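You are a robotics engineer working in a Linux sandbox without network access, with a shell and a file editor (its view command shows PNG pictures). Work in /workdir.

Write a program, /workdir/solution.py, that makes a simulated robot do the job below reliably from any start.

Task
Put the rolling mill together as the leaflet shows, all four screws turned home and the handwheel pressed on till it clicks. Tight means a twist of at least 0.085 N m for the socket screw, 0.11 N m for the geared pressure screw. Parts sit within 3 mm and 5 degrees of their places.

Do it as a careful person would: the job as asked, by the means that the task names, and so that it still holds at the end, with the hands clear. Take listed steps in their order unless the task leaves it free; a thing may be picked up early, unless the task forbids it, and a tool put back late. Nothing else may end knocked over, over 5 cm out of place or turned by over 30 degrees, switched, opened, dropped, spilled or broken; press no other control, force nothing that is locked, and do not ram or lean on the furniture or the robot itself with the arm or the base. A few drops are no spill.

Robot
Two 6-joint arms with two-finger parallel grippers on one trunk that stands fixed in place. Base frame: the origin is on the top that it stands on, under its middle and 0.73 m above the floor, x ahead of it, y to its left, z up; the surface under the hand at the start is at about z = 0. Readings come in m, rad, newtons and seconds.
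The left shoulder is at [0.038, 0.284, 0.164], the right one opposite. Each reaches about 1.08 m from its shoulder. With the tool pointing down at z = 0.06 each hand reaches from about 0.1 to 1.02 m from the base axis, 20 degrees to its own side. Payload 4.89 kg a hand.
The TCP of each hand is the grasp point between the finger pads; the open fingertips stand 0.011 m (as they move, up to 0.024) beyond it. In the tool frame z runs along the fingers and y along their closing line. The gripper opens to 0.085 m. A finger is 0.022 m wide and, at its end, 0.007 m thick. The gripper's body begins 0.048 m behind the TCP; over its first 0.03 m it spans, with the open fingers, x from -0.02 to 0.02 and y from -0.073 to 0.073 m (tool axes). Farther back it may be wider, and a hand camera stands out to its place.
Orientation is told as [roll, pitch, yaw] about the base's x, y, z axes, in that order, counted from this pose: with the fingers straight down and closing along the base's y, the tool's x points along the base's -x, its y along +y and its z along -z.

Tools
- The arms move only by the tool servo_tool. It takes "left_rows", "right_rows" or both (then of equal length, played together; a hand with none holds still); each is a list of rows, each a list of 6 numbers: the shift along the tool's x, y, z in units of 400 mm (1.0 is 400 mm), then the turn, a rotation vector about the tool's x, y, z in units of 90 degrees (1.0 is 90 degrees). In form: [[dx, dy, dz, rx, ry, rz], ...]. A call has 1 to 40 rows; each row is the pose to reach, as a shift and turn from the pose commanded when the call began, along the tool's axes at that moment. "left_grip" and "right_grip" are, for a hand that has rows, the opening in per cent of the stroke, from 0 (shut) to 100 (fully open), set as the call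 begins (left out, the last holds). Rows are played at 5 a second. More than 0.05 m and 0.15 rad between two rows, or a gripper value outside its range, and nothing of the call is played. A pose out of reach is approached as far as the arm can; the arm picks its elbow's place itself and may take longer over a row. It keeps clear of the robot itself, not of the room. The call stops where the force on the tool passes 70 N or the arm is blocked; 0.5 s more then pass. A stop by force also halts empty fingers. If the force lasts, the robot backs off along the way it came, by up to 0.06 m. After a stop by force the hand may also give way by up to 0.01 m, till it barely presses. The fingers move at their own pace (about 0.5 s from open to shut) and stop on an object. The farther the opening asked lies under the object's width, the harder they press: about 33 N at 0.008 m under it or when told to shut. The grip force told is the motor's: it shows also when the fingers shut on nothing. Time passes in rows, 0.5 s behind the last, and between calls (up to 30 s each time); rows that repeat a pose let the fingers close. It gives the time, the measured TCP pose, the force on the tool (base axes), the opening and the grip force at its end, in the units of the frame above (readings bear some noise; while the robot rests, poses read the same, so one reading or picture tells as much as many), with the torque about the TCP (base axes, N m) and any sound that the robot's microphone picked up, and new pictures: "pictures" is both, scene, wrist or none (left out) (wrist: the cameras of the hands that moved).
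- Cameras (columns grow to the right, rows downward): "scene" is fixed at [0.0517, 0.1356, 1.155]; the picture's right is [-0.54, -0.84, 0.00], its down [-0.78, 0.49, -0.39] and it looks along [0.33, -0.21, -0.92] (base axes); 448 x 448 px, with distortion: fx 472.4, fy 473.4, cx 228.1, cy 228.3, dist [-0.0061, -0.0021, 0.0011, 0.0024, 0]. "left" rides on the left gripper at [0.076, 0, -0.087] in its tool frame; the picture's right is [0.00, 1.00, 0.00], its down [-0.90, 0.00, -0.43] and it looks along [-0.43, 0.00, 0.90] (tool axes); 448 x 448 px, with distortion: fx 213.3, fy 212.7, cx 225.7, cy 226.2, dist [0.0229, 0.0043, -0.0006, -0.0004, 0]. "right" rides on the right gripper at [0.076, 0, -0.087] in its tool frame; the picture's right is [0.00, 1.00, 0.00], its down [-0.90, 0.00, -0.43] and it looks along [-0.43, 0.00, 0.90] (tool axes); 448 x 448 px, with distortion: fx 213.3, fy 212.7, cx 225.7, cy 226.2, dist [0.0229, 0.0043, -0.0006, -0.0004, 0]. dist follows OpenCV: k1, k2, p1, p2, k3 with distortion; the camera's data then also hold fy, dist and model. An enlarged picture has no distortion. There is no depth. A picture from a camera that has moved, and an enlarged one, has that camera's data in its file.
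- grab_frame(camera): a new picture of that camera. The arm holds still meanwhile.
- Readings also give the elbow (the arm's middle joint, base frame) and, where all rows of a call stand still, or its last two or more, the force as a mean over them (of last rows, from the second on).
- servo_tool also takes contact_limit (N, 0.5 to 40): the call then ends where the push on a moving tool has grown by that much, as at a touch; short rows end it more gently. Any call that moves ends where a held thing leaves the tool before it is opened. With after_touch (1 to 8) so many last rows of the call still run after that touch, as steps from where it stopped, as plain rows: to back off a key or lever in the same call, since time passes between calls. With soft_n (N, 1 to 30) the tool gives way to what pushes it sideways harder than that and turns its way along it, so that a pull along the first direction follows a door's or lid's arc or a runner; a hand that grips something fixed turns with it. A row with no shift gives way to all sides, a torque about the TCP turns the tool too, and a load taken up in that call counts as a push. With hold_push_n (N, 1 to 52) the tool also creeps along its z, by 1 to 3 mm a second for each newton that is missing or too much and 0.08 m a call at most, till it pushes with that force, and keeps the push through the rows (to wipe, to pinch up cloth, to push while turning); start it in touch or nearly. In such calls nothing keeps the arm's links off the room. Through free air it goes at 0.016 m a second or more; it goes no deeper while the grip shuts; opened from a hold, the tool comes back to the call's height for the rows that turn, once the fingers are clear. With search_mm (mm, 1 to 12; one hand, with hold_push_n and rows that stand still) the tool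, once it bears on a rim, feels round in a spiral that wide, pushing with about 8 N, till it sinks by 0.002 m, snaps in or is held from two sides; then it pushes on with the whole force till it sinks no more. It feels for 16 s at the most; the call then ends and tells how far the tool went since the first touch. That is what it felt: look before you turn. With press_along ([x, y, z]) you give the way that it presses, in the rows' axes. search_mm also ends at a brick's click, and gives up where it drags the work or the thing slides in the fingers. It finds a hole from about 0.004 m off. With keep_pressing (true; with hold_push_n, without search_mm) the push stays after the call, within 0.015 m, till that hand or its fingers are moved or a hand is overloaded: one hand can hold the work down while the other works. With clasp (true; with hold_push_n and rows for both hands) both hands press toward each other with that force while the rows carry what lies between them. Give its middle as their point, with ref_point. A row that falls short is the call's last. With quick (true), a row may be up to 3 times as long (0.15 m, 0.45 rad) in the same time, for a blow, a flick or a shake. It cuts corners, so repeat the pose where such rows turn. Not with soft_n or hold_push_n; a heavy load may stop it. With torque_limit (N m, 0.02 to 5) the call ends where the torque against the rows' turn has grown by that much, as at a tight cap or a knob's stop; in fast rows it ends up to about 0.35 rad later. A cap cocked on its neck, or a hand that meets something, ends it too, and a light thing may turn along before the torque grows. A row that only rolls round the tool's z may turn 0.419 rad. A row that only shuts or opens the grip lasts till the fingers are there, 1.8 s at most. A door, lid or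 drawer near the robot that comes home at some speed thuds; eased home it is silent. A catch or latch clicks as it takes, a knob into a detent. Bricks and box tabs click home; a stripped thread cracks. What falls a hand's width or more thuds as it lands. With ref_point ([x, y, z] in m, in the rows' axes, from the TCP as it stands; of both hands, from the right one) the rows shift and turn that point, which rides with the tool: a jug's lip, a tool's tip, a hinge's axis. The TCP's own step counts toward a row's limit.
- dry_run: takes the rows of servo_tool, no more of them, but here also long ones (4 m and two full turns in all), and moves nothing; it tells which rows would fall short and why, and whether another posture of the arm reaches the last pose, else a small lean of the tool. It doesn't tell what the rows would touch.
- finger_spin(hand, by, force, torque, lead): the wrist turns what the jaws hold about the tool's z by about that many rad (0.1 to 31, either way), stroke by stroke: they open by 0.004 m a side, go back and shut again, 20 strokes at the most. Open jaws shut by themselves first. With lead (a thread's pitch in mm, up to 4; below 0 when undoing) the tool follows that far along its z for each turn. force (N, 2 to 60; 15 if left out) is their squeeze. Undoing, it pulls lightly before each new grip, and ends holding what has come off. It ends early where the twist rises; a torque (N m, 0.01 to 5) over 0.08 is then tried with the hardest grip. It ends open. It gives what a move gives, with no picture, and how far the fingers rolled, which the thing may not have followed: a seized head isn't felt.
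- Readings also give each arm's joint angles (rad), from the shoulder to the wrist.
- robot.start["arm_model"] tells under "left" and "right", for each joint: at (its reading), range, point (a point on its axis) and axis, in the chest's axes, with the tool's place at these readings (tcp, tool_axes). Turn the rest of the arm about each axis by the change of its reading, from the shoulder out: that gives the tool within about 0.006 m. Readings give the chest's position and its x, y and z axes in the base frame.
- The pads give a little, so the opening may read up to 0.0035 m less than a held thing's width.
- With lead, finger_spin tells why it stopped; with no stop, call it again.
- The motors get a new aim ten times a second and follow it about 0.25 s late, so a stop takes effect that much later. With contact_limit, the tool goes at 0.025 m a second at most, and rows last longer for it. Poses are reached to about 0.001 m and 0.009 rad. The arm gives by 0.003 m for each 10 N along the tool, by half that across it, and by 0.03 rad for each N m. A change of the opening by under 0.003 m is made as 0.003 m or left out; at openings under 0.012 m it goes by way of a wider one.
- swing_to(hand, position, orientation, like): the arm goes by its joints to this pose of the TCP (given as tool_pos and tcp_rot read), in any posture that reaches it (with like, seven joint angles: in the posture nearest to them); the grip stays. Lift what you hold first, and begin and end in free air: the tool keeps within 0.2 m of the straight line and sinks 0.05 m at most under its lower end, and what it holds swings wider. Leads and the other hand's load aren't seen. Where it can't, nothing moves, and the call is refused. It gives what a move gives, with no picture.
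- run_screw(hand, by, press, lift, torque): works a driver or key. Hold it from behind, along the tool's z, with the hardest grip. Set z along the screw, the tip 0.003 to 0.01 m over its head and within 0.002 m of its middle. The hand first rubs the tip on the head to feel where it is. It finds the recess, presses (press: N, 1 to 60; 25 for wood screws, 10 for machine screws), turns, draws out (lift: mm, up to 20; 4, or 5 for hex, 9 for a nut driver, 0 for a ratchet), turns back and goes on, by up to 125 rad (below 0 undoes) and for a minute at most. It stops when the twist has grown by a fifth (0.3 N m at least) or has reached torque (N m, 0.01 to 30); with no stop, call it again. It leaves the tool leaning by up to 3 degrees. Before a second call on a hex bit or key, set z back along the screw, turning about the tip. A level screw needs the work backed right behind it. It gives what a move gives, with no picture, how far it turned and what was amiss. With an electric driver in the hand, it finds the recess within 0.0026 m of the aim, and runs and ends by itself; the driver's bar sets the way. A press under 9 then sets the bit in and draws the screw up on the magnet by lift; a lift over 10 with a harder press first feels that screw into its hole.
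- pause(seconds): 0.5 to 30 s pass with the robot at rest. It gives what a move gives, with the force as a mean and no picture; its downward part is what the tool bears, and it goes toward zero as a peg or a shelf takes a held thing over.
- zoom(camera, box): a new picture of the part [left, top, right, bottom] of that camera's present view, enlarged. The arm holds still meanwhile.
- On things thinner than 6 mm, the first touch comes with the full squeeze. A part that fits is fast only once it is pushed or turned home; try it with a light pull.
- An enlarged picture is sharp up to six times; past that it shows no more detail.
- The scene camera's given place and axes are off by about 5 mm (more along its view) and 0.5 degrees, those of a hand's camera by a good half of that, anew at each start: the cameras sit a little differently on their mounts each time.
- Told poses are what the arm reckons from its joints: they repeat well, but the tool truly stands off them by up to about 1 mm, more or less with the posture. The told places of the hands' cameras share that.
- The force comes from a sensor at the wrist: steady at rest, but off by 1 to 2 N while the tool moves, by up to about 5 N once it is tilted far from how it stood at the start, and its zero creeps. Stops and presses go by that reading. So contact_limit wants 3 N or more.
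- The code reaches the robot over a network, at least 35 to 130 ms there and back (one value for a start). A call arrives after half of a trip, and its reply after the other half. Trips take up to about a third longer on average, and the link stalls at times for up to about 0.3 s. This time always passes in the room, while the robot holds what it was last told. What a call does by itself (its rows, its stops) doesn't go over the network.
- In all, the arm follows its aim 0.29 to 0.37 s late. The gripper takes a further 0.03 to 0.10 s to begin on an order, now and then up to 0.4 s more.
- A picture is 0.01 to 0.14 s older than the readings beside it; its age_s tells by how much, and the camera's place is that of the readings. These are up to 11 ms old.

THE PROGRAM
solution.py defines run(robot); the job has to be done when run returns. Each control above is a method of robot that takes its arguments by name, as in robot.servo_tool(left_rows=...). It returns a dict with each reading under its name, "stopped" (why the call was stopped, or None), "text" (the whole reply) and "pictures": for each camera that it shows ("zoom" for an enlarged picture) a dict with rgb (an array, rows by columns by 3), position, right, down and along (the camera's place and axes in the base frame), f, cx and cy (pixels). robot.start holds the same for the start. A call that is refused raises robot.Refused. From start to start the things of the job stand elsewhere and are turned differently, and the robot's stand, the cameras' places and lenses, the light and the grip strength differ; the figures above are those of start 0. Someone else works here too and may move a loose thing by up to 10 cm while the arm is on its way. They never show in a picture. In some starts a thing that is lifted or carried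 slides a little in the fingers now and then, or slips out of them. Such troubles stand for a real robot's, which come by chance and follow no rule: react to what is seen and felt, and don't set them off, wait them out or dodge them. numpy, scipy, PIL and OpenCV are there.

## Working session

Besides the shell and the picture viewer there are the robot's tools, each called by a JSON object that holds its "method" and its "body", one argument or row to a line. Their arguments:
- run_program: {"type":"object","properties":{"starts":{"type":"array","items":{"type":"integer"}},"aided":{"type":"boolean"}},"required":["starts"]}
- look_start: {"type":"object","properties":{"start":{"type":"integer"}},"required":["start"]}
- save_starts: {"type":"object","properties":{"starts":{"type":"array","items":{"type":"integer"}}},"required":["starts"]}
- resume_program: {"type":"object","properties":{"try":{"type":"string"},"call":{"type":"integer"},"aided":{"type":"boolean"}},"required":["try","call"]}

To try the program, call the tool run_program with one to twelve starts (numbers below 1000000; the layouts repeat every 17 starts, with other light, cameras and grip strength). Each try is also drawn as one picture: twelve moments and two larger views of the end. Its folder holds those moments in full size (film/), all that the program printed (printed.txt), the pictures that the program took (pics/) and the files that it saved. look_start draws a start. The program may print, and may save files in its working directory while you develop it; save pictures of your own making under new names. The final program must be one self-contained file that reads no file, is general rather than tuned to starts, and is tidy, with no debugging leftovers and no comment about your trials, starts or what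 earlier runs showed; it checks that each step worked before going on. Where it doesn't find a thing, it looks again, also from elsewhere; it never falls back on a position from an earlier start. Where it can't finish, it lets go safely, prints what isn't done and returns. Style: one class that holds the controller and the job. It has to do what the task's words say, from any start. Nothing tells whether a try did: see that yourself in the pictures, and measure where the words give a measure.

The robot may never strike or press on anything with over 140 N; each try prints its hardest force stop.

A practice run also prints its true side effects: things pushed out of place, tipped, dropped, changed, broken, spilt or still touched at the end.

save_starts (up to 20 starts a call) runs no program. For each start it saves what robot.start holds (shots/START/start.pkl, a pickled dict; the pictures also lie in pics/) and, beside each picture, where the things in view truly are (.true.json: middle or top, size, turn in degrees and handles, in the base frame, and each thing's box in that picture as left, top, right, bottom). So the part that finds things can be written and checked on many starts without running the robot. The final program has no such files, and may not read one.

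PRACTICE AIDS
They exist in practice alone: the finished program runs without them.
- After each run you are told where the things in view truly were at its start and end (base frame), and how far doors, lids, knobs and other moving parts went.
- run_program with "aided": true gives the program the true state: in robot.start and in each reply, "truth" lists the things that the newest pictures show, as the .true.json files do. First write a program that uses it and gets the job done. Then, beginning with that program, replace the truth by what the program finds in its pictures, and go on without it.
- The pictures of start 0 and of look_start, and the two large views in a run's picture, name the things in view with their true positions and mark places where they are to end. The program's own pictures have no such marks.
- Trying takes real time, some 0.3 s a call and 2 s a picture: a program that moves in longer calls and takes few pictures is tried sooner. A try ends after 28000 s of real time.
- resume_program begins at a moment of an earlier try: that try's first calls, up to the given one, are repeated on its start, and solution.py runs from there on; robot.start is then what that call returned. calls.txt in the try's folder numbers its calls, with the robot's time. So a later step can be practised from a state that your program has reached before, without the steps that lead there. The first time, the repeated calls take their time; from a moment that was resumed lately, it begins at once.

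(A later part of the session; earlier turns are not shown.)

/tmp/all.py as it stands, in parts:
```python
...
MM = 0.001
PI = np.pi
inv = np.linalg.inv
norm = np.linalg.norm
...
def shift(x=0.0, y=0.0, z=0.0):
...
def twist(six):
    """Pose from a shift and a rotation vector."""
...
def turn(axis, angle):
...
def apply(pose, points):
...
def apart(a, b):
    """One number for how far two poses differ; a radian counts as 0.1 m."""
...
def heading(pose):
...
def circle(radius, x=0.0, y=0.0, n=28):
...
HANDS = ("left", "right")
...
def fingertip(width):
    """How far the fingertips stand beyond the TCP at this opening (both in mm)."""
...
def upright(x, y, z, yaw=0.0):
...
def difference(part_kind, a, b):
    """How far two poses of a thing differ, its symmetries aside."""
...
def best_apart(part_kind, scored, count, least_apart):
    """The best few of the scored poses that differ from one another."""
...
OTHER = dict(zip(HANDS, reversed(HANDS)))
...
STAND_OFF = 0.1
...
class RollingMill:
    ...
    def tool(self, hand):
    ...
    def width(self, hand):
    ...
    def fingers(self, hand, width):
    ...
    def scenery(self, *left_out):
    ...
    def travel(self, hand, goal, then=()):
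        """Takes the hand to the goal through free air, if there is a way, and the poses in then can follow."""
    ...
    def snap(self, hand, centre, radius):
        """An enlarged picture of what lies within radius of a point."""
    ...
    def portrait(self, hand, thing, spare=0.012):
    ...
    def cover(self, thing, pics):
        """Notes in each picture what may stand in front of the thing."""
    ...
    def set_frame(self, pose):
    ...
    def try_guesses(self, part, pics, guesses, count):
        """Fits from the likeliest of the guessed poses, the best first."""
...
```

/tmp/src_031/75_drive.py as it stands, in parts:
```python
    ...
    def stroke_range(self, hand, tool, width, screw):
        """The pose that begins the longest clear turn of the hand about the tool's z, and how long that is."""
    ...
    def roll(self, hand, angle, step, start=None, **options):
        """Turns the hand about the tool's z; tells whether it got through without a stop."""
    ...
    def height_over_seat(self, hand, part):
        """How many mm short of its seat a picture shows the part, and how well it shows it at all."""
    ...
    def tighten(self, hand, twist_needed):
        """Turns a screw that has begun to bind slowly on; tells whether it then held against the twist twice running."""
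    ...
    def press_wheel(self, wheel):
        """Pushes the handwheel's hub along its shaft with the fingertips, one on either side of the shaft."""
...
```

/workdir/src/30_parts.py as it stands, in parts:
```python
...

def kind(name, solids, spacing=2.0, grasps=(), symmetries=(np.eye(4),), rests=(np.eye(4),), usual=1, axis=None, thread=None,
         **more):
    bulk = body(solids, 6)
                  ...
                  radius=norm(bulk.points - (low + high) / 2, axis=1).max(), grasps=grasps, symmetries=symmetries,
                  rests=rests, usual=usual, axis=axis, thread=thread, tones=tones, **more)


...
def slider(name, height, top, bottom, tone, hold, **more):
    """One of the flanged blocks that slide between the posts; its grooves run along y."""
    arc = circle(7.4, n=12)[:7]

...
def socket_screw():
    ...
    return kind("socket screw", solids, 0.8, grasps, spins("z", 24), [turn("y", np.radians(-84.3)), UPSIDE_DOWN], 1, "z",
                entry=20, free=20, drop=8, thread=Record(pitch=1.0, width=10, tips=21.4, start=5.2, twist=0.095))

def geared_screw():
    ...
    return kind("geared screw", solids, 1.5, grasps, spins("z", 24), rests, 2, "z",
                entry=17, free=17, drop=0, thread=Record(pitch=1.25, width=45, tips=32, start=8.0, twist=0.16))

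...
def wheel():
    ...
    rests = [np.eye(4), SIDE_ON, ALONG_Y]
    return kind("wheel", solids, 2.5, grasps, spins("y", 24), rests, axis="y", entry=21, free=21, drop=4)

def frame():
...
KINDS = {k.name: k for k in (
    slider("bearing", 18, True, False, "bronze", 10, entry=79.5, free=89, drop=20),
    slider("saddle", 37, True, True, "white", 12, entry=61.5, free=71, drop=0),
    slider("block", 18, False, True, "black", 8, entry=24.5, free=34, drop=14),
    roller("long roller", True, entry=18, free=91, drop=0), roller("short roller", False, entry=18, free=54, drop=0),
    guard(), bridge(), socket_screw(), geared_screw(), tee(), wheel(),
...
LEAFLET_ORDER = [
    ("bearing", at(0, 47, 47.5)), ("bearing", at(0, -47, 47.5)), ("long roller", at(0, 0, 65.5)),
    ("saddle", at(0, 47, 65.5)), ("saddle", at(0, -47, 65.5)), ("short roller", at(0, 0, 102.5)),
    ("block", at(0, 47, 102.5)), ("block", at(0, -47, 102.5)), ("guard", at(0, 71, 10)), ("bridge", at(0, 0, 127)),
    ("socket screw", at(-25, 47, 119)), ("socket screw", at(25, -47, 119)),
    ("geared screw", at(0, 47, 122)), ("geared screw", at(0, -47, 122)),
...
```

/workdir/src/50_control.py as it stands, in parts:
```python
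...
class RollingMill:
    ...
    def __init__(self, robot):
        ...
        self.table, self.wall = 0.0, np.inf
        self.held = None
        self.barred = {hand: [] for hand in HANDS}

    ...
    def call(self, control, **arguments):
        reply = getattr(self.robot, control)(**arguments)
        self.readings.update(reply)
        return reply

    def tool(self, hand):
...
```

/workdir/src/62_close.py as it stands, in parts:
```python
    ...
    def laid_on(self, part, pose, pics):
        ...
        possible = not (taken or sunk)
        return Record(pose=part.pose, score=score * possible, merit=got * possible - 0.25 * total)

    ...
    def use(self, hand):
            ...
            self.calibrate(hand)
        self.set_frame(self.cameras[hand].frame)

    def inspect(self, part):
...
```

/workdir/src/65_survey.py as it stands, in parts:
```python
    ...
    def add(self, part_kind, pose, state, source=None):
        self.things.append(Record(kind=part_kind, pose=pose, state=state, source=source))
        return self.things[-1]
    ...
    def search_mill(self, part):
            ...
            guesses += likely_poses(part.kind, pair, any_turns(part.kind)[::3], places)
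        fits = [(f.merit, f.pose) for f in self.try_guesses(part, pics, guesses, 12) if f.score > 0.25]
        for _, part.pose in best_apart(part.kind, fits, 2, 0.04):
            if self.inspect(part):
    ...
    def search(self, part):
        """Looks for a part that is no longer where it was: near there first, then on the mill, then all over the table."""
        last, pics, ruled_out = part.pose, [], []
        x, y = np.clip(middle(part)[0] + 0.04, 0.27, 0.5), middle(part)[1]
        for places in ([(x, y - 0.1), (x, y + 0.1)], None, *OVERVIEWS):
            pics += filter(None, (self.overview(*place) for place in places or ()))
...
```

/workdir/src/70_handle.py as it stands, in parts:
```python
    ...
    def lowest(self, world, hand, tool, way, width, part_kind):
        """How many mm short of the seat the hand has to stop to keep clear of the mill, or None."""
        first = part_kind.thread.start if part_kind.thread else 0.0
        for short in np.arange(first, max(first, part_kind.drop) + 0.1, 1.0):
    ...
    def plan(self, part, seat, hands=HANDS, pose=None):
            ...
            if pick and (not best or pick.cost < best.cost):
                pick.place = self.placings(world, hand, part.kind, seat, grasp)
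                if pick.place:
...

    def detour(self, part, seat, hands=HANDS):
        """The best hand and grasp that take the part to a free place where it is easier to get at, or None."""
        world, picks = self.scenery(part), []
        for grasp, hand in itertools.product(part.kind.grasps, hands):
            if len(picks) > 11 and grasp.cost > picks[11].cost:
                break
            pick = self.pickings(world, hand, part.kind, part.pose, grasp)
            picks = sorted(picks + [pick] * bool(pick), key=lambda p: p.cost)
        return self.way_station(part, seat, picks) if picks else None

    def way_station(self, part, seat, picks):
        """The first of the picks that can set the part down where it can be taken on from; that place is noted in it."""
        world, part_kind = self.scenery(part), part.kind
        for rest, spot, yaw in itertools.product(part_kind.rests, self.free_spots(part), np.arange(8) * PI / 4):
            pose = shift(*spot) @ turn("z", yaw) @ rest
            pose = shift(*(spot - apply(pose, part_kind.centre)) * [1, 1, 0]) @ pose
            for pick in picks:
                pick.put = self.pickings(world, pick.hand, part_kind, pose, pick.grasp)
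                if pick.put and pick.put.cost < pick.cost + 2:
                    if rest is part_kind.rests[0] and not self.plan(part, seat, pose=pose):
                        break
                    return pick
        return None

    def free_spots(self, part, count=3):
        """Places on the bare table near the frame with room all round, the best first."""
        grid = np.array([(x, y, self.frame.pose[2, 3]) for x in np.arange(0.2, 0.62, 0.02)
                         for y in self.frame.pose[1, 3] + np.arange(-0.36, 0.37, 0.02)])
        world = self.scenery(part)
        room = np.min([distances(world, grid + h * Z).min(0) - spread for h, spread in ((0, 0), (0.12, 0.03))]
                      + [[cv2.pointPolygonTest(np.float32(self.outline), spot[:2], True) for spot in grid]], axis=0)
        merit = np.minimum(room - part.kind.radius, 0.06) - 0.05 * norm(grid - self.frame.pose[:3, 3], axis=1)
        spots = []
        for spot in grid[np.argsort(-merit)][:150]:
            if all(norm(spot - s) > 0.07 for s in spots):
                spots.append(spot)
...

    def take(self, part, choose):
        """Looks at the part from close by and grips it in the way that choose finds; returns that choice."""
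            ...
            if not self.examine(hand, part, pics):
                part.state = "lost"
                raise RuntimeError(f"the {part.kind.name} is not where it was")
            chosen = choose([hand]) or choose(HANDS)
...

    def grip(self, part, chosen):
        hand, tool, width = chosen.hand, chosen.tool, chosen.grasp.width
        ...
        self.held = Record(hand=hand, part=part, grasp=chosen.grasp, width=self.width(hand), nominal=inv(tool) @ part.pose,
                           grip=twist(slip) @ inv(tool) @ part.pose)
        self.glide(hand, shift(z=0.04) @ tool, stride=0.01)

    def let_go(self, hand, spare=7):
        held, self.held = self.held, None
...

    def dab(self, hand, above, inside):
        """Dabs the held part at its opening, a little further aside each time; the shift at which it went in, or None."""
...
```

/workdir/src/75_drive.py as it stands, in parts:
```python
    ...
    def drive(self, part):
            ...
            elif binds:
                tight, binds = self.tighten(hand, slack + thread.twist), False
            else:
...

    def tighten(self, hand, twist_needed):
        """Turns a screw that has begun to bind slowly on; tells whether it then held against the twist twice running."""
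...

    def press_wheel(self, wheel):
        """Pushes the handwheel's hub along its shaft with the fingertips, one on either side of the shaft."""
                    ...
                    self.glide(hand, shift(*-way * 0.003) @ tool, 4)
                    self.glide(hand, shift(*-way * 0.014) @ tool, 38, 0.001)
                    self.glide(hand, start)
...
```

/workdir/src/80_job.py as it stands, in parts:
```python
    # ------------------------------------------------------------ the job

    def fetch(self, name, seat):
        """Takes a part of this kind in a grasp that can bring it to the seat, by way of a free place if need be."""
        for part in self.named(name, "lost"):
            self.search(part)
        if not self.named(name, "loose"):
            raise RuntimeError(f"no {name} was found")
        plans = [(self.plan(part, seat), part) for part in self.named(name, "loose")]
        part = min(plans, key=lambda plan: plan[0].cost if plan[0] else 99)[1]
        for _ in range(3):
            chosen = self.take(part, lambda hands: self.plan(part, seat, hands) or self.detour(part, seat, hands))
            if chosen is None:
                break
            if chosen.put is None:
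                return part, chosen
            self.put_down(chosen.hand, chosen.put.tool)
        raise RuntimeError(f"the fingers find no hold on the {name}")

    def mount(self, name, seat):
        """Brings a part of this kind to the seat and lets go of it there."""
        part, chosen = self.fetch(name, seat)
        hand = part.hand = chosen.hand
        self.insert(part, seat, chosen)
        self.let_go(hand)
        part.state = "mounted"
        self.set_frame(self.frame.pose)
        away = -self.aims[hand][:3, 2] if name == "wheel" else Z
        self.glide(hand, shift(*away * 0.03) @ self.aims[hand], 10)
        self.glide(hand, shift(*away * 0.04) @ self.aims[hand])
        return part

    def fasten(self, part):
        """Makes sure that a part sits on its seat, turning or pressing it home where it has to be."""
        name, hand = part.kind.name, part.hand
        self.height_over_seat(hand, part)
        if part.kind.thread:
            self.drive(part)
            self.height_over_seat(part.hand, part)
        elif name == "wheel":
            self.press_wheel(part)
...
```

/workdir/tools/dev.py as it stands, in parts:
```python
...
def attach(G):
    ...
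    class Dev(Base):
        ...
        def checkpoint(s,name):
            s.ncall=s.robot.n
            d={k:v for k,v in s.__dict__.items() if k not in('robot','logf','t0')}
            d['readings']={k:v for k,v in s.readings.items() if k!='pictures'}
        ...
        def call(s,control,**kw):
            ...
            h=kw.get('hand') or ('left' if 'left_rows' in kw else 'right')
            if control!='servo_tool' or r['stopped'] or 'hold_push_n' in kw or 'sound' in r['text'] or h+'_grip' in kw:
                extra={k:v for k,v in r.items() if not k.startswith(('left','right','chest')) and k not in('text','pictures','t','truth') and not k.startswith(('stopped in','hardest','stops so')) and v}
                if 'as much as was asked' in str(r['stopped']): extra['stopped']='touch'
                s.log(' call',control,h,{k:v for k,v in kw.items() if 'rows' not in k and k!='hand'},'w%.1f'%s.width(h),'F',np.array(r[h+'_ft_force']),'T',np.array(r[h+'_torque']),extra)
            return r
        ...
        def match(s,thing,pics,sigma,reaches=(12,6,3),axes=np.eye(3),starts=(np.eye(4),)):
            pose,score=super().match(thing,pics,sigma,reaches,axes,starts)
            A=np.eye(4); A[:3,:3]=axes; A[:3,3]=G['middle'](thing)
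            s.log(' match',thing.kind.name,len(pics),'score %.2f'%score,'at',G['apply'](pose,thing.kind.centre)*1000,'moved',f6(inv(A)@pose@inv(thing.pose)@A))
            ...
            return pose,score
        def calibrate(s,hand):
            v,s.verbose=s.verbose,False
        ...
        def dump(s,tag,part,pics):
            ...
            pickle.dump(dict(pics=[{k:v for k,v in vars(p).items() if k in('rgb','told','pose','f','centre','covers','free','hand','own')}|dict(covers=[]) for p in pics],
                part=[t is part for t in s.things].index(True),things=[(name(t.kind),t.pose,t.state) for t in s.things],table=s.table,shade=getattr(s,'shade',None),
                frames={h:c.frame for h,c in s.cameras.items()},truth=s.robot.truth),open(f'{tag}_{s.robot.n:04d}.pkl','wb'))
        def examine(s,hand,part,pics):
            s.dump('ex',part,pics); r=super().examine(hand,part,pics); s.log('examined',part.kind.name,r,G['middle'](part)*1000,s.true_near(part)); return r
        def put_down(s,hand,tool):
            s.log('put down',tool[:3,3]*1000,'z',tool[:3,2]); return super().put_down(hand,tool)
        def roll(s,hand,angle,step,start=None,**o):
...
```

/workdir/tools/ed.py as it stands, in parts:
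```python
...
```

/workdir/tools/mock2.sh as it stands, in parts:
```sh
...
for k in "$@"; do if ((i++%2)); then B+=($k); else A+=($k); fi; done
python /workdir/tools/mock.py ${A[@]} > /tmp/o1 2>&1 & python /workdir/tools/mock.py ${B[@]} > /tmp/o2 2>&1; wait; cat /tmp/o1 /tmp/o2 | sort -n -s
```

View /tmp/ex.png

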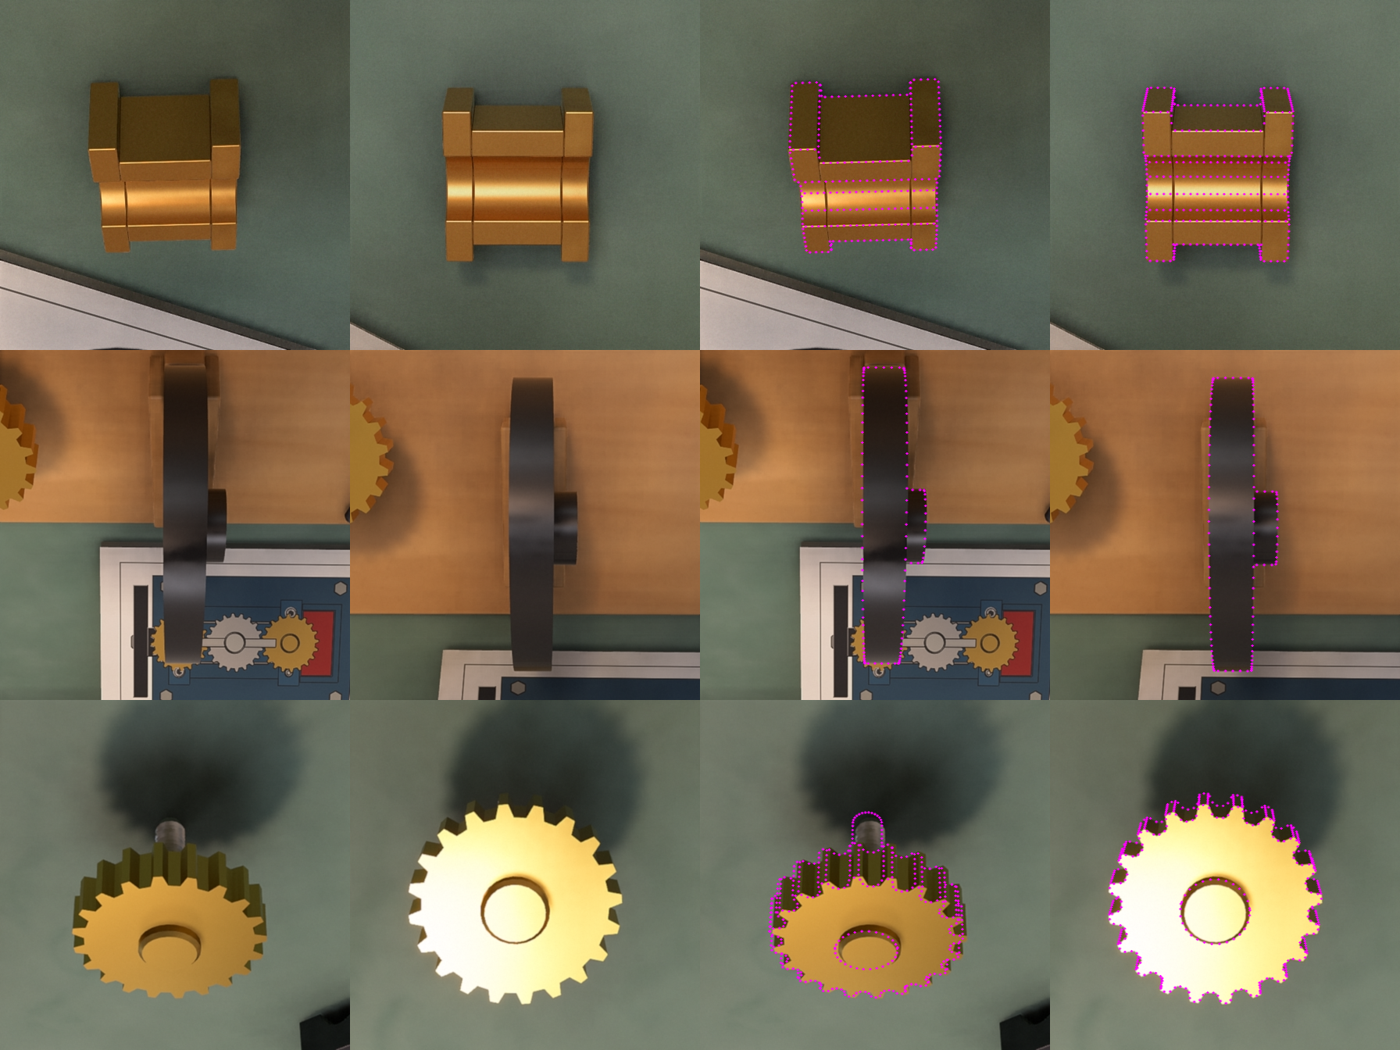

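```bash
cd /workdir && python - <<'EOF'
exec(open('/workdir/tools/ed.py').read())
sub('30_parts.py','arc = circle(7.4, n=12)[:7]','arc = circle(7.4, n=16)[:9]')
sub('62_close.py','merit=got * possible - 0.25 * total)','merit=got * possible * (1 if flat is None else 1.05) - 0.25 * total)')
sub('70_handle.py','''[:, 2].min() < 0.9 * MM \\''','''[:, 2].min() < self.table + 0.9 * MM \\''')
cut('70_handle.py','    def detour(self','    def free_spots(','''    def detour(self, part, seat, hands=HANDS):
        """The best hand and grasp that set the part down on a free place, lying so that it is nearer to being mounted, or None."""
        world, part_kind, spots = self.scenery(part), part.kind, self.free_spots(part)

        def leads_on(station, pose):
            if station.level == 0:
                return self.plan(part, seat, pose=pose)
            onward = [grasp for lower in stations(part_kind.name) if lower.level < station.level for _, grasp in lower.grasps]
            return any(self.pickings(world, hand, part_kind, pose, grasp) for grasp in onward for hand in HANDS)

        for station in stations(part_kind.name):
            picks = []
            for (cost, grasp), hand in itertools.product(station.grasps, hands):
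                if len(picks) < 8 and (pick := self.pickings(world, hand, part_kind, part.pose, grasp)):
                    pick.cost += cost - grasp.cost + 1.5 * (self.cameras[hand].frame is None)
                    picks.append(pick)
            options = []
            for (rank, spot), yaw in itertools.product(enumerate(spots), np.arange(8) * PI / 4 if picks else ()):
                pose = turn("z", yaw) @ station.rest
                pose = shift(*spot - apply(pose, part_kind.centre) * [1, 1, 0]) @ pose
                for pick in sorted(picks, key=lambda p: p.cost)[:4]:
                    if put := self.pickings(world, pick.hand, part_kind, pose, pick.grasp):
                        options.append((pick.cost + put.cost + 0.3 * rank, pose, pick, put))
            for _, pose, pick, pick.put in sorted(options, key=lambda o: o[0])[:12]:
                if leads_on(station, pose):
                    return pick
        return None

    def choose(self, part, seat, hand=None):
        """How to take the part: straight to its seat if that can be done, and by preference with this hand."""
        hands = [[hand], [OTHER[hand]]] if hand else [HANDS]
        ways = (way(part, seat, some) for way in (self.plan, self.detour) for some in hands)
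        return next(filter(None, ways), None)

''')
cut('70_handle.py','    def take(self','    def grip(self','''    def take(self, part, seat):
        """Looks at the part from close by and grips it for its way to the seat; returns how, or None."""
        pics, chosen = [], self.choose(part, seat)
        for _ in range(10):
            hand = chosen.hand if chosen else pics[0].hand if pics else self.hand_for(middle(part))
            self.use(hand)
            pics = [pic for pic in pics if pic.hand == hand]
            over = [chosen.tool @ shift(z=-STAND_OFF)] if chosen else []
            if len(pics) > 1 and (not chosen or apart(self.tool(hand), over[0]) < 0.04):
                break
            if chosen and abs(self.width(hand) - chosen.opening) > 3:
                self.fingers(hand, chosen.opening)
            over = [pose for pose in over if self.in_sight(part, pose) > 0.8]
            while len(pics) + len(over) < 2:
                pics.append(self.side_view(hand, part, [pic.own[0][1] for pic in pics] + over))
            if chosen:
                if not self.travel(hand, chosen.tool @ shift(z=-STAND_OFF), [chosen.tool, shift(z=0.04) @ chosen.tool]):
                    self.barred[hand].append(chosen.tool)
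                    chosen = self.choose(part, seat, hand)
                    continue
                pics.append(self.portrait(hand, part, 0.015))
            if not self.examine(hand, part, pics):
                part.state = "lost"
                raise RuntimeError(f"the {part.kind.name} is not where it was")
            chosen = self.choose(part, seat, hand)
        else:
            chosen = None
        if chosen:
            self.grip(part, chosen)
        return chosen

''')
sub('70_handle.py','''            part.state = "lost"
            raise RuntimeError(f"the fingers missed the {part.kind.name}")''','''            self.barred[hand].append(tool)
            raise RuntimeError(f"the fingers missed the {part.kind.name}")''')
sub('70_handle.py','''                           grip=twist(slip) @ inv(tool) @ part.pose)''','''                           grip=twist(slip) @ inv(tool) @ part.pose, taken=tool)''')
sub('70_handle.py','''        self.set_frame(self.cameras[hand].frame)
        place = self.placings''','''        place = self.placings''')
cut('75_drive.py','    def tighten(self','    def press_wheel','''    def tighten(self, hand, thread, slack, span):
        """Turns a screw that has begun to bind on in small steps; tells whether it came to hold against the twist it needs."""
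        def holds():
            return self.readings[hand + "_torque"][2] - slack > thread.twist

        for _ in range(min(int((span - thread.beyond) / 0.1), 10)):
            self.roll(hand, 0.1, 0.05)
            if holds():
                self.roll(hand, thread.beyond, 0.05)
                if holds():
                    return True
        return False

''')
sub('75_drive.py','self.tighten(hand, slack + thread.twist), False','self.tighten(hand, thread, slack, span), False')
sub('30_parts.py','start=5.2, twist=0.095)','start=5.2, twist=0.095, beyond=0.3)')
sub('30_parts.py','start=8.0, twist=0.16)','start=8.0, twist=0.16, beyond=0.05)')
EOF
sed -n 18,75p src/75_drive.py; grep -h " roll \| glide.*38\|sound\|heard" runs/030_start24/log.txt | head -30 | cut -c1-170;  grep -h -A12 "inserted wheel" runs/030_start21/log.txt | cut -c1-220; grep -i -h "click" runs/*/calls.txt runs/*/log.txt | head
```

```text
    def roll(self, hand, angle, step, start=None, **options):
        """Turns the hand about the tool's z; tells whether it got through without a stop."""
        count, start = int(abs(angle) / step) + 1, self.aims[hand] if start is None else start
        return self.play(hand, [start @ turn("z", angle * k / count) for k in range(count + 1)], **options)

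    def height_over_seat(self, hand, part):
        """How many mm short of its seat a picture shows the part, and how well it shows it at all."""
        self.set_frame(self.cameras[hand].frame)
        pic = self.snap(hand, middle(part), max(0.05, part.kind.radius + 0.01))
        self.set_frame(self.match(self.frame, [pic], [0.001, 0.001, 0.001, 0, 0, 0], (6, 3))[0])
        way, pic = self.way_in(part.kind), self.portrait(hand, part, 0.008)
        along = inv(part.pose)[:3, :3] @ way
        starts = [shift(*along * d * MM) @ spin for d in (0, 4, 9) for spin in phases(part.kind)]
        sigma = 0.0004 + 0.003 * np.abs(way)
        pose, score = self.match(part, [pic], [*sigma, 0.01, 0.01, 0.03], (12, 6, 3), starts=starts)
        return (apply(pose, part.kind.centre) - middle(part)) @ way / MM, score

    def drive(self, part):
        """Turns a screw that stands in its hole home with the fingers, stroke by stroke."""
        thread = part.kind.thread
        opening = thread.width + 6

        def over(height):
            point = apply(self.frame.pose @ part.seat, [0, 0, (thread.tips + fingertip(thread.width) + height) * MM])
            return upright(*point)

        ranges = {hand: self.stroke_range(hand, over(0), opening, part) for hand in HANDS}
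        hand = part.hand = max(HANDS, key=lambda h: ranges[h][1] + 1.5 * (h == part.hand))
        begin, span = ranges[hand]
        if span < 1:
            raise RuntimeError(f"no room to turn the {part.kind.name}")
        if self.cameras[hand].frame is None:
            self.calibrate(hand)
        turned = inv(over(0)) @ begin
        self.fingers(hand, opening)
        if not self.travel(hand, over(35) @ turned, [begin]):
            raise RuntimeError(f"no way to the {part.kind.name}")
        self.height_over_seat(hand, part)
        if not self.glide(hand, over(0) @ turned, 5):
            self.glide(hand, over(35) @ turned)
            raise RuntimeError(f"the fingers don't get round the {part.kind.name}")
        rolled, angle, binds, tight = 0.0, 0.0, False, False
        while not tight and rolled < 2 * PI * (thread.start + 5) / thread.pitch:
            self.roll(hand, -angle, 0.4, over(0 if binds else 1.2) @ turned @ turn("z", angle))
            slack = self.readings[hand + "_torque"][2]
            self.fingers(hand, 0)
            if abs(self.width(hand) - thread.width) > 3:
                rolled = np.inf
            elif binds:
                tight, binds = self.tighten(hand, thread, slack, span), False
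            else:
                binds = not self.roll(hand, span, 0.4, over(0) @ turned, torque_limit=0.1) \
                    or self.readings[hand + "_torque"][2] > slack + 0.06
            angle = (heading(begin) - heading(self.aims[hand]) + 0.5) % (2 * PI) - 0.5
            rolled += max(angle, 1.0)
            self.fingers(hand, opening)
        self.glide(hand, shift(z=0.045) @ self.aims[hand])
        return tight
[190 t227 r497]  glide 29.7 10 True err [ 0.38  0.09  1.75  0.16  0.07 -0.05] F [ 0.1  0.2 -0.8]
[203 t246 r533]  roll 5.00 {'torque_limit': 0.1} True went 5.00 F [2.6 2.4 0.5] Tz 0.010
[207 t256 r552]  roll 5.00 {'torque_limit': 0.1} True went 5.00 F [ 3.1  3.  -0.4] Tz 0.020
[211 t266 r571]  roll 5.00 {'torque_limit': 0.1} True went 5.01 F [2.3 3.1 0.9] Tz 0.020
[215 t276 r586]  roll 5.00 {'torque_limit': 0.1} True went 5.00 F [2.8 1.8 0.2] Tz 0.010
[219 t286 r600]  roll 5.00 {'torque_limit': 0.1} True went 4.99 F [3.  2.  0.8] Tz 0.030
[223 t297 r616]  roll 5.00 {'torque_limit': 0.1} True went 5.00 F [2.2 1.7 0.1] Tz 0.010
[227 t307 r632]  roll 5.00 {'torque_limit': 0.1} True went 4.99 F [2.7 2.8 1. ] Tz 0.020
[231 t317 r648]  roll 5.00 {'torque_limit': 0.1} True went 4.98 F [-1.9  3.5  1.5] Tz 0.690
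[235 t326 r661]  roll 0.24 {'torque_limit': 0.35} False went 0.01 F [0.2 1.1 0.9] Tz -0.140
[236 t327 r664]  roll 0.24 {'torque_limit': 0.35} False went 0.05 F [-0.6  1.   1.7] Tz -0.220
[262 t364 r715]  glide 5.8 6 True err [-0.29 -0.38 -0.2   0.11 -0.   -0.14] F [ 0.5 -0.1 -1.2]
[199 t255 r470] inserted wheel
[200 t256 r472]  call servo_tool right {'right_grip': 24.23529411764706} w21.3 F [-0.2 -0.4  0.1] T [ 0.03 -0.04 -0.01] {}
[201 t258 r474]  glide 30.1 10 True err [ 0.38 -0.41  0.43  0.    0.03  0.02] F [ 0.1 -0.1 -0.6]
[202 t259 r475]  glide 40.3 None True err [ 0.42 -0.38  0.52  0.    0.02  0.02] F [-0.1  0.  -0.5]
[203 t259 r476]  match frame 1 score 0.39 at [ 378.16 -264.91   68.3 ] moved [ 0.   -0.39  0.61 -0.    0.   -0.  ]
[204 t259 r477]  match wheel 1 score 0.45 at [ 378.14 -365.52   66.16] moved [-0.01 -9.61 -0.08 -1.49 -0.    0.48]
[204 t259 r477] height wheel [9.61 0.45] true off [-0.15 -5.09 -1.24]
[205 t260 r478]  call servo_tool right {'right_grip': 16.47058823529412} w13.9 F [ 0.  -0.2 -0.4] T [0.01 0.   0.  ] {}
[209 t271 r490]  travel right [ 378.04 -420.74   74.98] True err [ 0.31 -0.45  0.36 -0.2  -0.13  0.12]
[210 t273 r493]  glide 33.0 4 True err [ 0.66  0.17 -0.83 -0.14  0.15  0.12] F [ 1.  -3.8 -1.8]
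[211 t276 r500]  glide 12.1 38 False err [ 6.55 -0.74 -9.33 -0.23  1.41 -0.08] F [ -1.5 -33.3  -4.2]
[212 t278 r502]  glide 32.8 None False err [-6.05  0.76  9.65 -0.15 -0.82  0.  ] F [ 0.6  0.6 -1.9]
[213 t278 r503]  match frame 1 score 0.42 at [ 378.12 -264.8    67.57] moved [-0.04 -0.28 -0.12 -0.    0.   -0.  ]
```

```bash
cd /workdir && python - <<'EOF'
exec(open('/workdir/tools/ed.py').read())
sub('30_parts.py','twist=0.16, beyond=0.05)','twist=0.16, beyond=0.0)')
sub('65_survey.py','Record(kind=part_kind, pose=pose, state=state, source=source))','Record(kind=part_kind, pose=pose, state=state, source=source, seat=None, hand=None))')
sub('65_survey.py','''        fits = [(f.merit, f.pose) for f in self.try_guesses(part, pics, guesses, 12) if f.score > 0.25]
        for _, part.pose in best_apart(part.kind, fits, 2, 0.04):''','''        fits = self.try_guesses(part, pics, guesses, 12)
        if part.seat is not None:
            fits.append(self.laid_on(part, shift(*self.way_in(part.kind) * part.kind.proud * MM) @ self.frame.pose @ part.seat, pics))
        for _, part.pose in best_apart(part.kind, [(f.merit, f.pose) for f in fits if f.score > 0.25], 2, 0.04):''')
sub('65_survey.py','''        for places in ([(x, y - 0.1), (x, y + 0.1)], None, *OVERVIEWS):''','''        rounds = [[(x, y - 0.1), (x, y + 0.1)], *OVERVIEWS]
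        rounds.insert(int(norm((middle(part) - middle(self.frame))[:2]) > 0.09), None)
        for places in rounds:''')
sub('65_survey.py','no longer where it was: near there first, then on the mill, then all over the table.','no longer where it was: near there and on the mill first, then all over the table.')
sub('30_parts.py','''axis=None, thread=None,
         **more):''','''axis=None, thread=None,
         proud=0.0, **more):''')
sub('30_parts.py','thread=thread, tones=tones,','thread=thread, proud=proud, tones=tones,')
sub('30_parts.py','drop=8, thread=Record(pitch=1.0, width=10, tips=21.4, start=5.2, ','drop=8, proud=5.2, thread=Record(pitch=1.0, width=10, tips=21.4, ')
sub('30_parts.py','drop=0, thread=Record(pitch=1.25, width=45, tips=32, start=8.0, ','drop=0, proud=8.0, thread=Record(pitch=1.25, width=45, tips=32, ')
sub('30_parts.py','entry=21, free=21, drop=4)','entry=21, free=21, drop=4, proud=4.0)')
sub('70_handle.py','first = part_kind.thread.start if part_kind.thread else 0.0','first = part_kind.proud if part_kind.thread else 0.0')
sub('70_handle.py','taken=tool)','taken=chosen)')
cut('70_handle.py','    def let_go(','    def dab(','''    def let_go(self, width):
        hand, self.held = self.held.hand, None
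        self.fingers(hand, width)

    def put_down(self, put):
        """Sets the held part down, with the tool where it would be to take it from there."""
        hand, part = self.held.hand, self.held.part
        tool = put.tool @ self.held.nominal @ inv(self.held.grip)
        if not self.travel(hand, shift(z=0.04) @ tool, [tool]):
            raise RuntimeError(f"no way to put the {part.kind.name} down")
        if self.glide(hand, shift(z=0.003) @ tool, 5):
            self.glide(hand, shift(z=-0.002) @ tool, 3, 0.001)
        self.let_go(put.opening)
        self.glide(hand, self.aims[hand] @ shift(z=-0.06), stride=0.01)

''')
sub('50_control.py','''        self.readings.update(reply)
''','''        self.readings.update(reply)
        self.clicked |= "click" in reply["text"]
''')
sub('50_control.py','''        self.held = None
        self.barred''','''        self.held, self.clicked = None, False
        self.barred''')
cut('75_drive.py','    def height_over_seat(','    def tighten(','''    def height_over_seat(self, hand, part):
        """How many mm short of its seat a picture shows the part, and how well it shows it at all."""
        self.use(hand)
        pic = self.snap(hand, middle(part), max(0.05, part.kind.radius + 0.01))
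        self.set_frame(self.match(self.frame, [pic], [0.001, 0.001, 0.001, 0, 0, 0], (6, 3))[0])
        way, pic = self.way_in(part.kind), self.portrait(hand, part, 0.008)
        along = inv(part.pose)[:3, :3] @ way
        starts = [shift(*along * d * MM) @ spin for d in (0, 4, 9) for spin in phases(part.kind)]
        sigma = 0.0004 + 0.003 * np.abs(way)
        pose, score = self.match(part, [pic], [*sigma, 0.01, 0.01, 0.03], (12, 6, 3), starts=starts)
        return (apply(pose, part.kind.centre) - middle(part)) @ way / MM, score

    def stands_within(self, part, most):
        """Whether the part is seen at most so many mm short of its seat; in doubt it is looked at from more sides."""
        tools = []
        for _ in range(3):
            if tools:
                self.side_view(part.hand, part, tools)
            height, score = self.height_over_seat(part.hand, part)
            if height < most and score > FAIR:
                return True
            tools.append(self.tool(part.hand))
        return False

    def drive(self, part):
        """Turns a screw that stands in its hole home with the fingers, stroke by stroke; tells whether it got tight."""
        thread = part.kind.thread
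        opening = thread.width + 6

        def over(height):
            point = apply(self.frame.pose @ part.seat, [0, 0, (thread.tips + fingertip(thread.width) + height) * MM])
            return upright(*point)

        ranges = {hand: self.stroke_range(hand, over(0), opening, part) for hand in HANDS}
        hand = part.hand = max(HANDS, key=lambda h: ranges[h][1] + 1.5 * (h == part.hand))
        begin, span = ranges[hand]
        if span < 1:
            raise RuntimeError(f"no room to turn the {part.kind.name}")
        turned = inv(over(0)) @ begin
        self.use(hand)
        self.fingers(hand, opening)
        if not self.travel(hand, over(35) @ turned, [begin]):
            raise RuntimeError(f"no way to the {part.kind.name}")
        to_go = 2 * PI * np.clip(self.height_over_seat(hand, part)[0], 0, part.kind.proud + 2) / thread.pitch
        if not self.glide(hand, over(0) @ turned, 5):
            self.glide(hand, over(35) @ turned)
            raise RuntimeError(f"the fingers don't get round the {part.kind.name}")
        angle, binds, tight = 0.0, False, False
        while not tight and to_go > -25:
            self.roll(hand, -angle, 0.4, over(0 if binds else 1.2) @ turned @ turn("z", angle))
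            slack = self.readings[hand + "_torque"][2]
            self.fingers(hand, 0)
            if abs(self.width(hand) - thread.width) > 3:
                to_go = -np.inf
            elif binds:
                tight, binds = self.tighten(hand, thread, slack, span), False
            else:
                binds = not self.roll(hand, span, 0.4 if to_go > span + 4 else 0.2, over(0) @ turned, torque_limit=0.1) \\
                    or self.readings[hand + "_torque"][2] > slack + 0.06
            angle = (heading(begin) - heading(self.aims[hand]) + 0.5) % (2 * PI) - 0.5
            to_go -= max(angle, 1.0)
            self.fingers(hand, opening)
        self.glide(hand, shift(z=0.045) @ self.aims[hand])
        return tight

''')
sub('75_drive.py','''                if self.cameras[hand].frame is None:
                    self.calibrate(hand)
                self.fingers(hand, 14)''','''                self.use(hand)
                self.fingers(hand, 14)''')
sub('75_drive.py','shift(*-way * 0.014) @ tool, 38','shift(*-way * 0.018) @ tool, 38')
open('/workdir/src/80_job.py','w').write('''    # ------------------------------------------------------------ the job

    def fetch(self, name, seat):
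        """Takes a part of this kind in a grasp that can bring it to the seat, by way of a free place if need be."""
        plans = [(self.plan(part, seat), part) for part in self.named(name, "loose")]
        for _, part in sorted(plans, key=lambda plan: plan[0].cost if plan[0] else 99):
            for _ in range(5):
                chosen = self.take(part, seat)
                if chosen is None:
                    break
                if chosen.put is None:
                    return part, chosen
                self.put_down(chosen.put)
        self.barred = {hand: [] for hand in HANDS}
        raise RuntimeError(f"the fingers find no hold on the {name}")

    def mount(self, name, seat):
        """Brings a part of this kind to the seat and lets go of it there."""
        part, chosen = self.fetch(name, seat)
        hand = part.hand = chosen.hand
        self.insert(part, seat, chosen)
        self.let_go(self.held.width + 8.5)
        part.state = "mounted"
        self.set_frame(self.frame.pose)
        away = -self.aims[hand][:3, 2] if name == "wheel" else Z
        self.glide(hand, shift(*away * 0.03) @ self.aims[hand], 10)
        self.glide(hand, shift(*away * 0.04) @ self.aims[hand])
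        return part

    def on_seat(self, name, seat):
        """The part that is at this seat already, or None."""
        for part in self.named(name, "loose", "mounted"):
            places = [shift(*self.way_in(part.kind) * d * MM) @ self.frame.pose @ seat for d in (0, part.kind.proud)]
            if min(difference(part.kind, levelled(part.kind, part.pose), levelled(part.kind, place)) for place in places) < 0.012 \\
                    or (part.state == "mounted" and norm((part.seat - seat)[:3, 3]) < 0.04 * (name == "saddle") + 0.001):
                if part.state == "loose":
                    part.state, part.seat, part.hand = "mounted", seat, self.hand_for(middle(part))
                return part
        return None

    def fasten(self, part):
        """Makes sure that a part sits on its seat, turning or pressing it home where it has to be."""
        name, proud = part.kind.name, part.kind.proud
        if not self.stands_within(part, 2.2 + 3 * (proud > 0) + proud + 6 * (name == "wheel")):
            part.state = "lost"
            raise RuntimeError(f"the {name} is not on its seat")
        if part.kind.thread and not (self.drive(part) and self.stands_within(part, 2.2)):
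            raise RuntimeError(f"the {name} is not turned home")
        if name == "wheel":
            self.press_wheel(part)
            if not (self.stands_within(part, 2.2) and self.clicked):
                raise RuntimeError("the wheel has not clicked on")
        if name == "bridge":
            self.things = [t for t in self.things if t is not part]
            self.frame.kind = KINDS["bridged frame"]

    def recover(self):
        """After a mishap: lifts the hands clear and puts back what is held."""
        for hand in HANDS:
            self.aims[hand] = self.tool(hand)
            if self.tool(hand)[2, 3] < 0.25:
                self.glide(hand, shift(z=0.03) @ self.aims[hand], 15)
        if self.held:
            self.barred[self.held.hand].append(self.held.taken.tool)
            self.put_down(self.held.taken)

    def step(self, name, seat):
        """One step of the leaflet, tried again after a mishap."""
        trouble, self.clicked = None, False
        self.barred = {hand: [] for hand in HANDS}
        for _ in range(8):
            try:
                if trouble:
                    self.recover()
                for part in self.named(name, "lost"):
                    self.search(part)
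                return self.fasten(self.on_seat(name, seat) or self.mount(name, seat))
            except (RuntimeError, self.robot.Refused) as error:
                self.report(error)
                if "not to be found" in str(error) and str(error) == str(trouble):
                    break
                trouble = error
        raise RuntimeError(str(trouble))

    def report(self, trouble):
        print("trying again:", trouble)

    def withdraw(self):
        """Lets go of what is still held, on whatever lies below it, and parks the hands."""
        if self.held:
            with contextlib.suppress(RuntimeError, self.robot.Refused):
                self.recover()
        if self.held:
            hand = self.held.hand
            with contextlib.suppress(RuntimeError):
                self.glide(hand, shift(z=self.table - self.tool(hand)[2, 3]) @ self.tool(hand), 4)
                self.let_go(self.held.width + 10)
            self.glide(hand, self.aims[hand] @ shift(z=-0.06), 10)
        for hand in HANDS:
            with contextlib.suppress(RuntimeError, self.robot.Refused):
                self.travel(hand, min(PARKING[hand], key=lambda place: apart(self.tool(hand), place)))

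    def assemble(self):
        """The whole job, in the leaflet's order."""
        done = 0
        try:
            self.survey()
            for name, seat in LEAFLET_ORDER:
                self.step(name, seat)
                done += 1
        except (RuntimeError, self.robot.Refused) as error:
            print(f"Stopped: {error}. Not fitted: {', '.join(name for name, _ in LEAFLET_ORDER[done:])}.")
        else:
            print("The rolling mill is put together.")
        self.withdraw()
''')
s=open('/workdir/tools/dev.py').read()
s=s.replace("""        def put_down(s,hand,tool):
            s.log('put down',tool[:3,3]*1000,'z',tool[:3,2]); return super().put_down(hand,tool)""","""        def put_down(s,put):
            s.log('put down',put.tool[:3,3]*1000,'z',put.tool[:3,2]); return super().put_down(put)""")
s=s.replace("'w%.1f'%s.width(h),","'w%.1f'%s.width(h),'g%.0f'%r.get(h+'_grasp_force',0),")
s=s.replace("shade=getattr(s,'shade',None),","shade={h:c.shade for h,c in s.cameras.items()},")
s=s.replace("""            s.dump('ex',part,pics); r=super().examine(hand,part,pics); s.log('examined',part.kind.name,r,G['middle'](part)*1000,s.true_near(part)); return r""",
"""            s.dump('ex',part,pics); s.fits=[]; s.quiet=True
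            try: r=super().examine(hand,part,pics)
            finally: s.quiet=False
            s.cover(part,pics); s.draw(part,part.pose,pics[-2:],'examined')
            s.log('examined',part.kind.name,r,G['middle'](part)*1000,'up',part.pose[2,:3],s.true_near(part),' '.join('%.2f/%.0f(%.0f)'%(f.score,f.merit,1000*G['difference'](part.kind,f.pose,part.pose)) for f in sorted(s.fits,key=lambda f:-f.merit)[:4])); return r
        quiet=False; fits=[]
        def laid_on(s,part,pose,pics):
            q,s.quiet=s.quiet,True; r=super().laid_on(part,pose,pics); s.quiet=q; s.fits=s.fits+[r]; return r
        def note_clues(s,hand,part,pics,centre):
            if not s.quiet: s.dump('mill',part,pics)
            return super().note_clues(hand,part,pics,centre)
        def search(s,part):
            s.log('SEARCH',part.kind.name,G['middle'](part)*1000,s.true_near(part)); return super().search(part)""")
s=s.replace("""            A=np.eye(4); A[:3,:3]=axes""","""            if s.quiet: return pose,score
            A=np.eye(4); A[:3,:3]=axes""")
s=s.replace("d={k:v for k,v in s.__dict__.items() if k not in('robot','logf','t0')}","d={k:v for k,v in s.__dict__.items() if k not in('robot','logf','t0','fits')}")
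s=s.replace("or 'sound' in r['text']","or 'sound' in r['text'] or 'click' in r['text']")
open('/workdir/tools/dev.py','w').write(s)
s=open('/workdir/tools/mock.py').read()
s=s.replace("    def calibrate(","    def examine(s,*a): return True\n    def tighten(s,*a): return True\n    def press_wheel(s,w): s.clicked=True; return super().press_wheel(w)\n    def calibrate(")
open('/workdir/tools/mock.py','w').write(s)
EOF
time bash tools/mock2.sh 0 1 2 3 4 5 6 7 8 9 10 11 12 13 14 15 16 2>&1 | cut -c1-400
```

```text
Still running in the background as job /tmp/bash_jobs.1000/dee90f7288f6 (pid 6985).
```

```bash
cat /tmp/o1 /tmp/o2 | cut -c1-400
```

```text
0 93s t711 bea:r bea:l*r lon:r sad:l sad:l sho:r blo:r blo:r gua:l bri:l soc:r soc:l*l*l*l*l*<the fingers find no hold on the socket screw>[220, -76, 2] gea:l gea:r tee:r whe:r
2 71s t674 bea:l bea:l lon:l sad:l sad:l*l sho:l blo:l blo:l gua:l bri:l soc:l soc:l*l*l*l*l*<the fingers find no hold on the socket screw>[220, -21, 2] gea:l gea:l tee:r whe:r
4 43s t588 bea:r bea:r lon:r sad:r sad:r*r sho:r blo:r blo:r gua:r bri:l soc:<the fingers find no hold on the socket screw>[514, -402, 4] soc:<the fingers find no hold on the socket screw>[487, -397, 4] gea:r gea:l tee:r*l whe:r
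6 92s t782 bea:l bea:l*l*l*l*l*<the fingers find no hold on the bearing>[440, -42, 15] lon:l sad:l sad:r sho:l blo:l blo:r*r gua:r bri:r*r soc:r*r*r*r*r*l*<the fingers find no hold on the socket screw>[460, -202, 2] soc:<the fingers find no hold on the socket screw>[200, -322, 2] gea:r gea:r tee:r whe:r
8 52s t635 bea:l bea:l lon:l sad:l sad:l sho:l blo:l blo:l gua:l bri:l soc:l soc:r*r*r*r*r*<the fingers find no hold on the socket screw>[240, -84, 2] gea:r gea:r tee:r whe:r
10 48s t760 bea:l bea:r lon:l sad:l sad:l*r sho:l blo:r blo:r gua:r bri:r*l soc:r soc:r*r*r*r*r*<the fingers find no hold on the socket screw>[460, -197, 2] gea:r gea:r tee:r whe:r
12 91s t928 bea:r bea:l*l*r lon:r sad:r sad:l*l sho:l blo:l blo:l*l gua:l bri:l soc:l*l*l*l*l*l*l*l*l*l*<the fingers find no hold on the socket screw>[240, -78, 2] soc:l*l*l*l*l*<the fingers find no hold on the socket screw>[240, -78, 2] gea:l gea:l tee:l*l whe:r
14 54s t693 bea:r bea:r*r lon:r sad:r sad:r sho:r blo:r blo:r gua:r bri:r soc:l soc:l*l*l*l*l*<the fingers find no hold on the socket screw>[240, -98, 2] gea:l<no way to the seat of the geared screw>[89, -269, 61] gea:r*l tee:r whe:r
1 42s t643 bea:r bea:r lon:r sad:r sad:r*r sho:r blo:r*r blo:r*r gua:r bri:r*r soc:r soc:<the fingers find no hold on the socket screw>[458, -612, 4] gea:r gea:r tee:r whe:r
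3 87s t838 bea:r bea:<the fingers find no hold on the bearing>[680, 253, 9] lon:r sad:r sad:r sho:r blo:r blo:r gua:l bri:l*l soc:l*l*l*l*l*l*l*l*l*l*<the fingers find no hold on the socket screw>[220, -124, 2] soc:l*l*l*l*l*<the fingers find no hold on the socket screw>[220, -124, 2] gea:l gea:r tee:l whe:r
5 55s t682 bea:r bea:r lon:r sad:r sad:r sho:r blo:r blo:<the fingers find no hold on the block>[264, -259, 9] gua:r bri:r*r soc:r soc:r*r*r*r*r*<the fingers find no hold on the socket screw>[460, -101, 2] gea:r gea:r tee:r*r whe:r
7 120s t858 bea:l bea:l*l lon:l sad:l sad:l sho:l blo:l blo:l*l gua:l*l bri:l soc:l*l*l*l*l*l*l*l*l*l*<the fingers find no hold on the socket screw>[240, -81, 2] soc:l*l*l*l*l*<the fingers find no hold on the socket screw>[240, -81, 2] gea:l gea:l tee:l whe:l
9 91s t860 bea:l bea:r lon:r sad:r sad:r sho:r blo:r blo:l gua:l*l bri:l soc:l*l*l*l*l*r*r*r*r*r*<the fingers find no hold on the socket screw>[240, -80, 2] soc:r*r*r*r*r*<the fingers find no hold on the socket screw>[240, -80, 2] gea:l gea:l tee:l whe:r
11 85s t820 bea:l bea:l*l lon:l sad:l sad:l sho:l blo:l blo:l gua:l bri:l*l soc:l*l*l*l*l*l*l*l*l*l*<the fingers find no hold on the socket screw>[240, -108, 2] soc:l*l*l*l*l*<the fingers find no hold on the socket screw>[240, -108, 2] gea:l gea:l tee:r whe:r
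13 89s t633 bea:l bea:l*l lon:l sad:l sad:<the fingers find no hold on the saddle>[644, 158, 18] sho:l blo:l blo:l gua:l bri:l*l soc:l*l*l*l*l*<the fingers find no hold on the socket screw>[240, -100, 2] soc:<the fingers find no hold on the socket screw>[472, -370, 10] gea:r gea:l tee:r whe:r
```

```bash
cd /workdir && kill -- -$(cat /tmp/bash_jobs.1000/dee90f7288f6/pid) 2>/dev/null; python - <<'EOF'
exec(open('/workdir/tools/ed.py').read())
sub('70_handle.py','''        self.let_go(put.opening)
''','''        part.pose = put.tool @ self.held.nominal
        self.let_go(put.opening)
''')
sub('70_handle.py','''        hand, self.held = self.held.hand, None
        self.fingers(hand, width)''','''        hand, self.held = self.held.hand, None
        self.fingers(hand, width)''')
cut('80_job.py','''            places = [shift(*self.way_in''','''                if part.state == "loose":''','''            way, place = self.way_in(part.kind), self.frame.pose @ seat
            off = middle(part) - apply(place, part.kind.centre)
            aside = off - way * np.clip(off @ way, 0, (part.kind.proud + 4) * MM)
            if norm(aside) < 0.004 and difference(part.kind, part.pose, shift(*off) @ place) < 0.025:
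''')
EOF
echo '{}' > tools/cfg.json; time bash tools/mock2.sh 0 6 2>&1 | cut -c1-400
```

```text
0 70s t706 bea:r bea:l*r lon:r sad:l sad:l sho:r blo:r blo:r gua:l bri:l soc:r soc:l*l gea:l gea:l tee:r whe:r
6 54s t821 bea:l bea:l*l*l*l*l*<the fingers find no hold on the bearing>[440, -42, 17] lon:l sad:l sad:r sho:l blo:l blo:r*r gua:r bri:r*r soc:r*r soc:l*l gea:r gea:r tee:r whe:r
real	1m11.171s
user	2m3.704s
sys	0m1.612s
```

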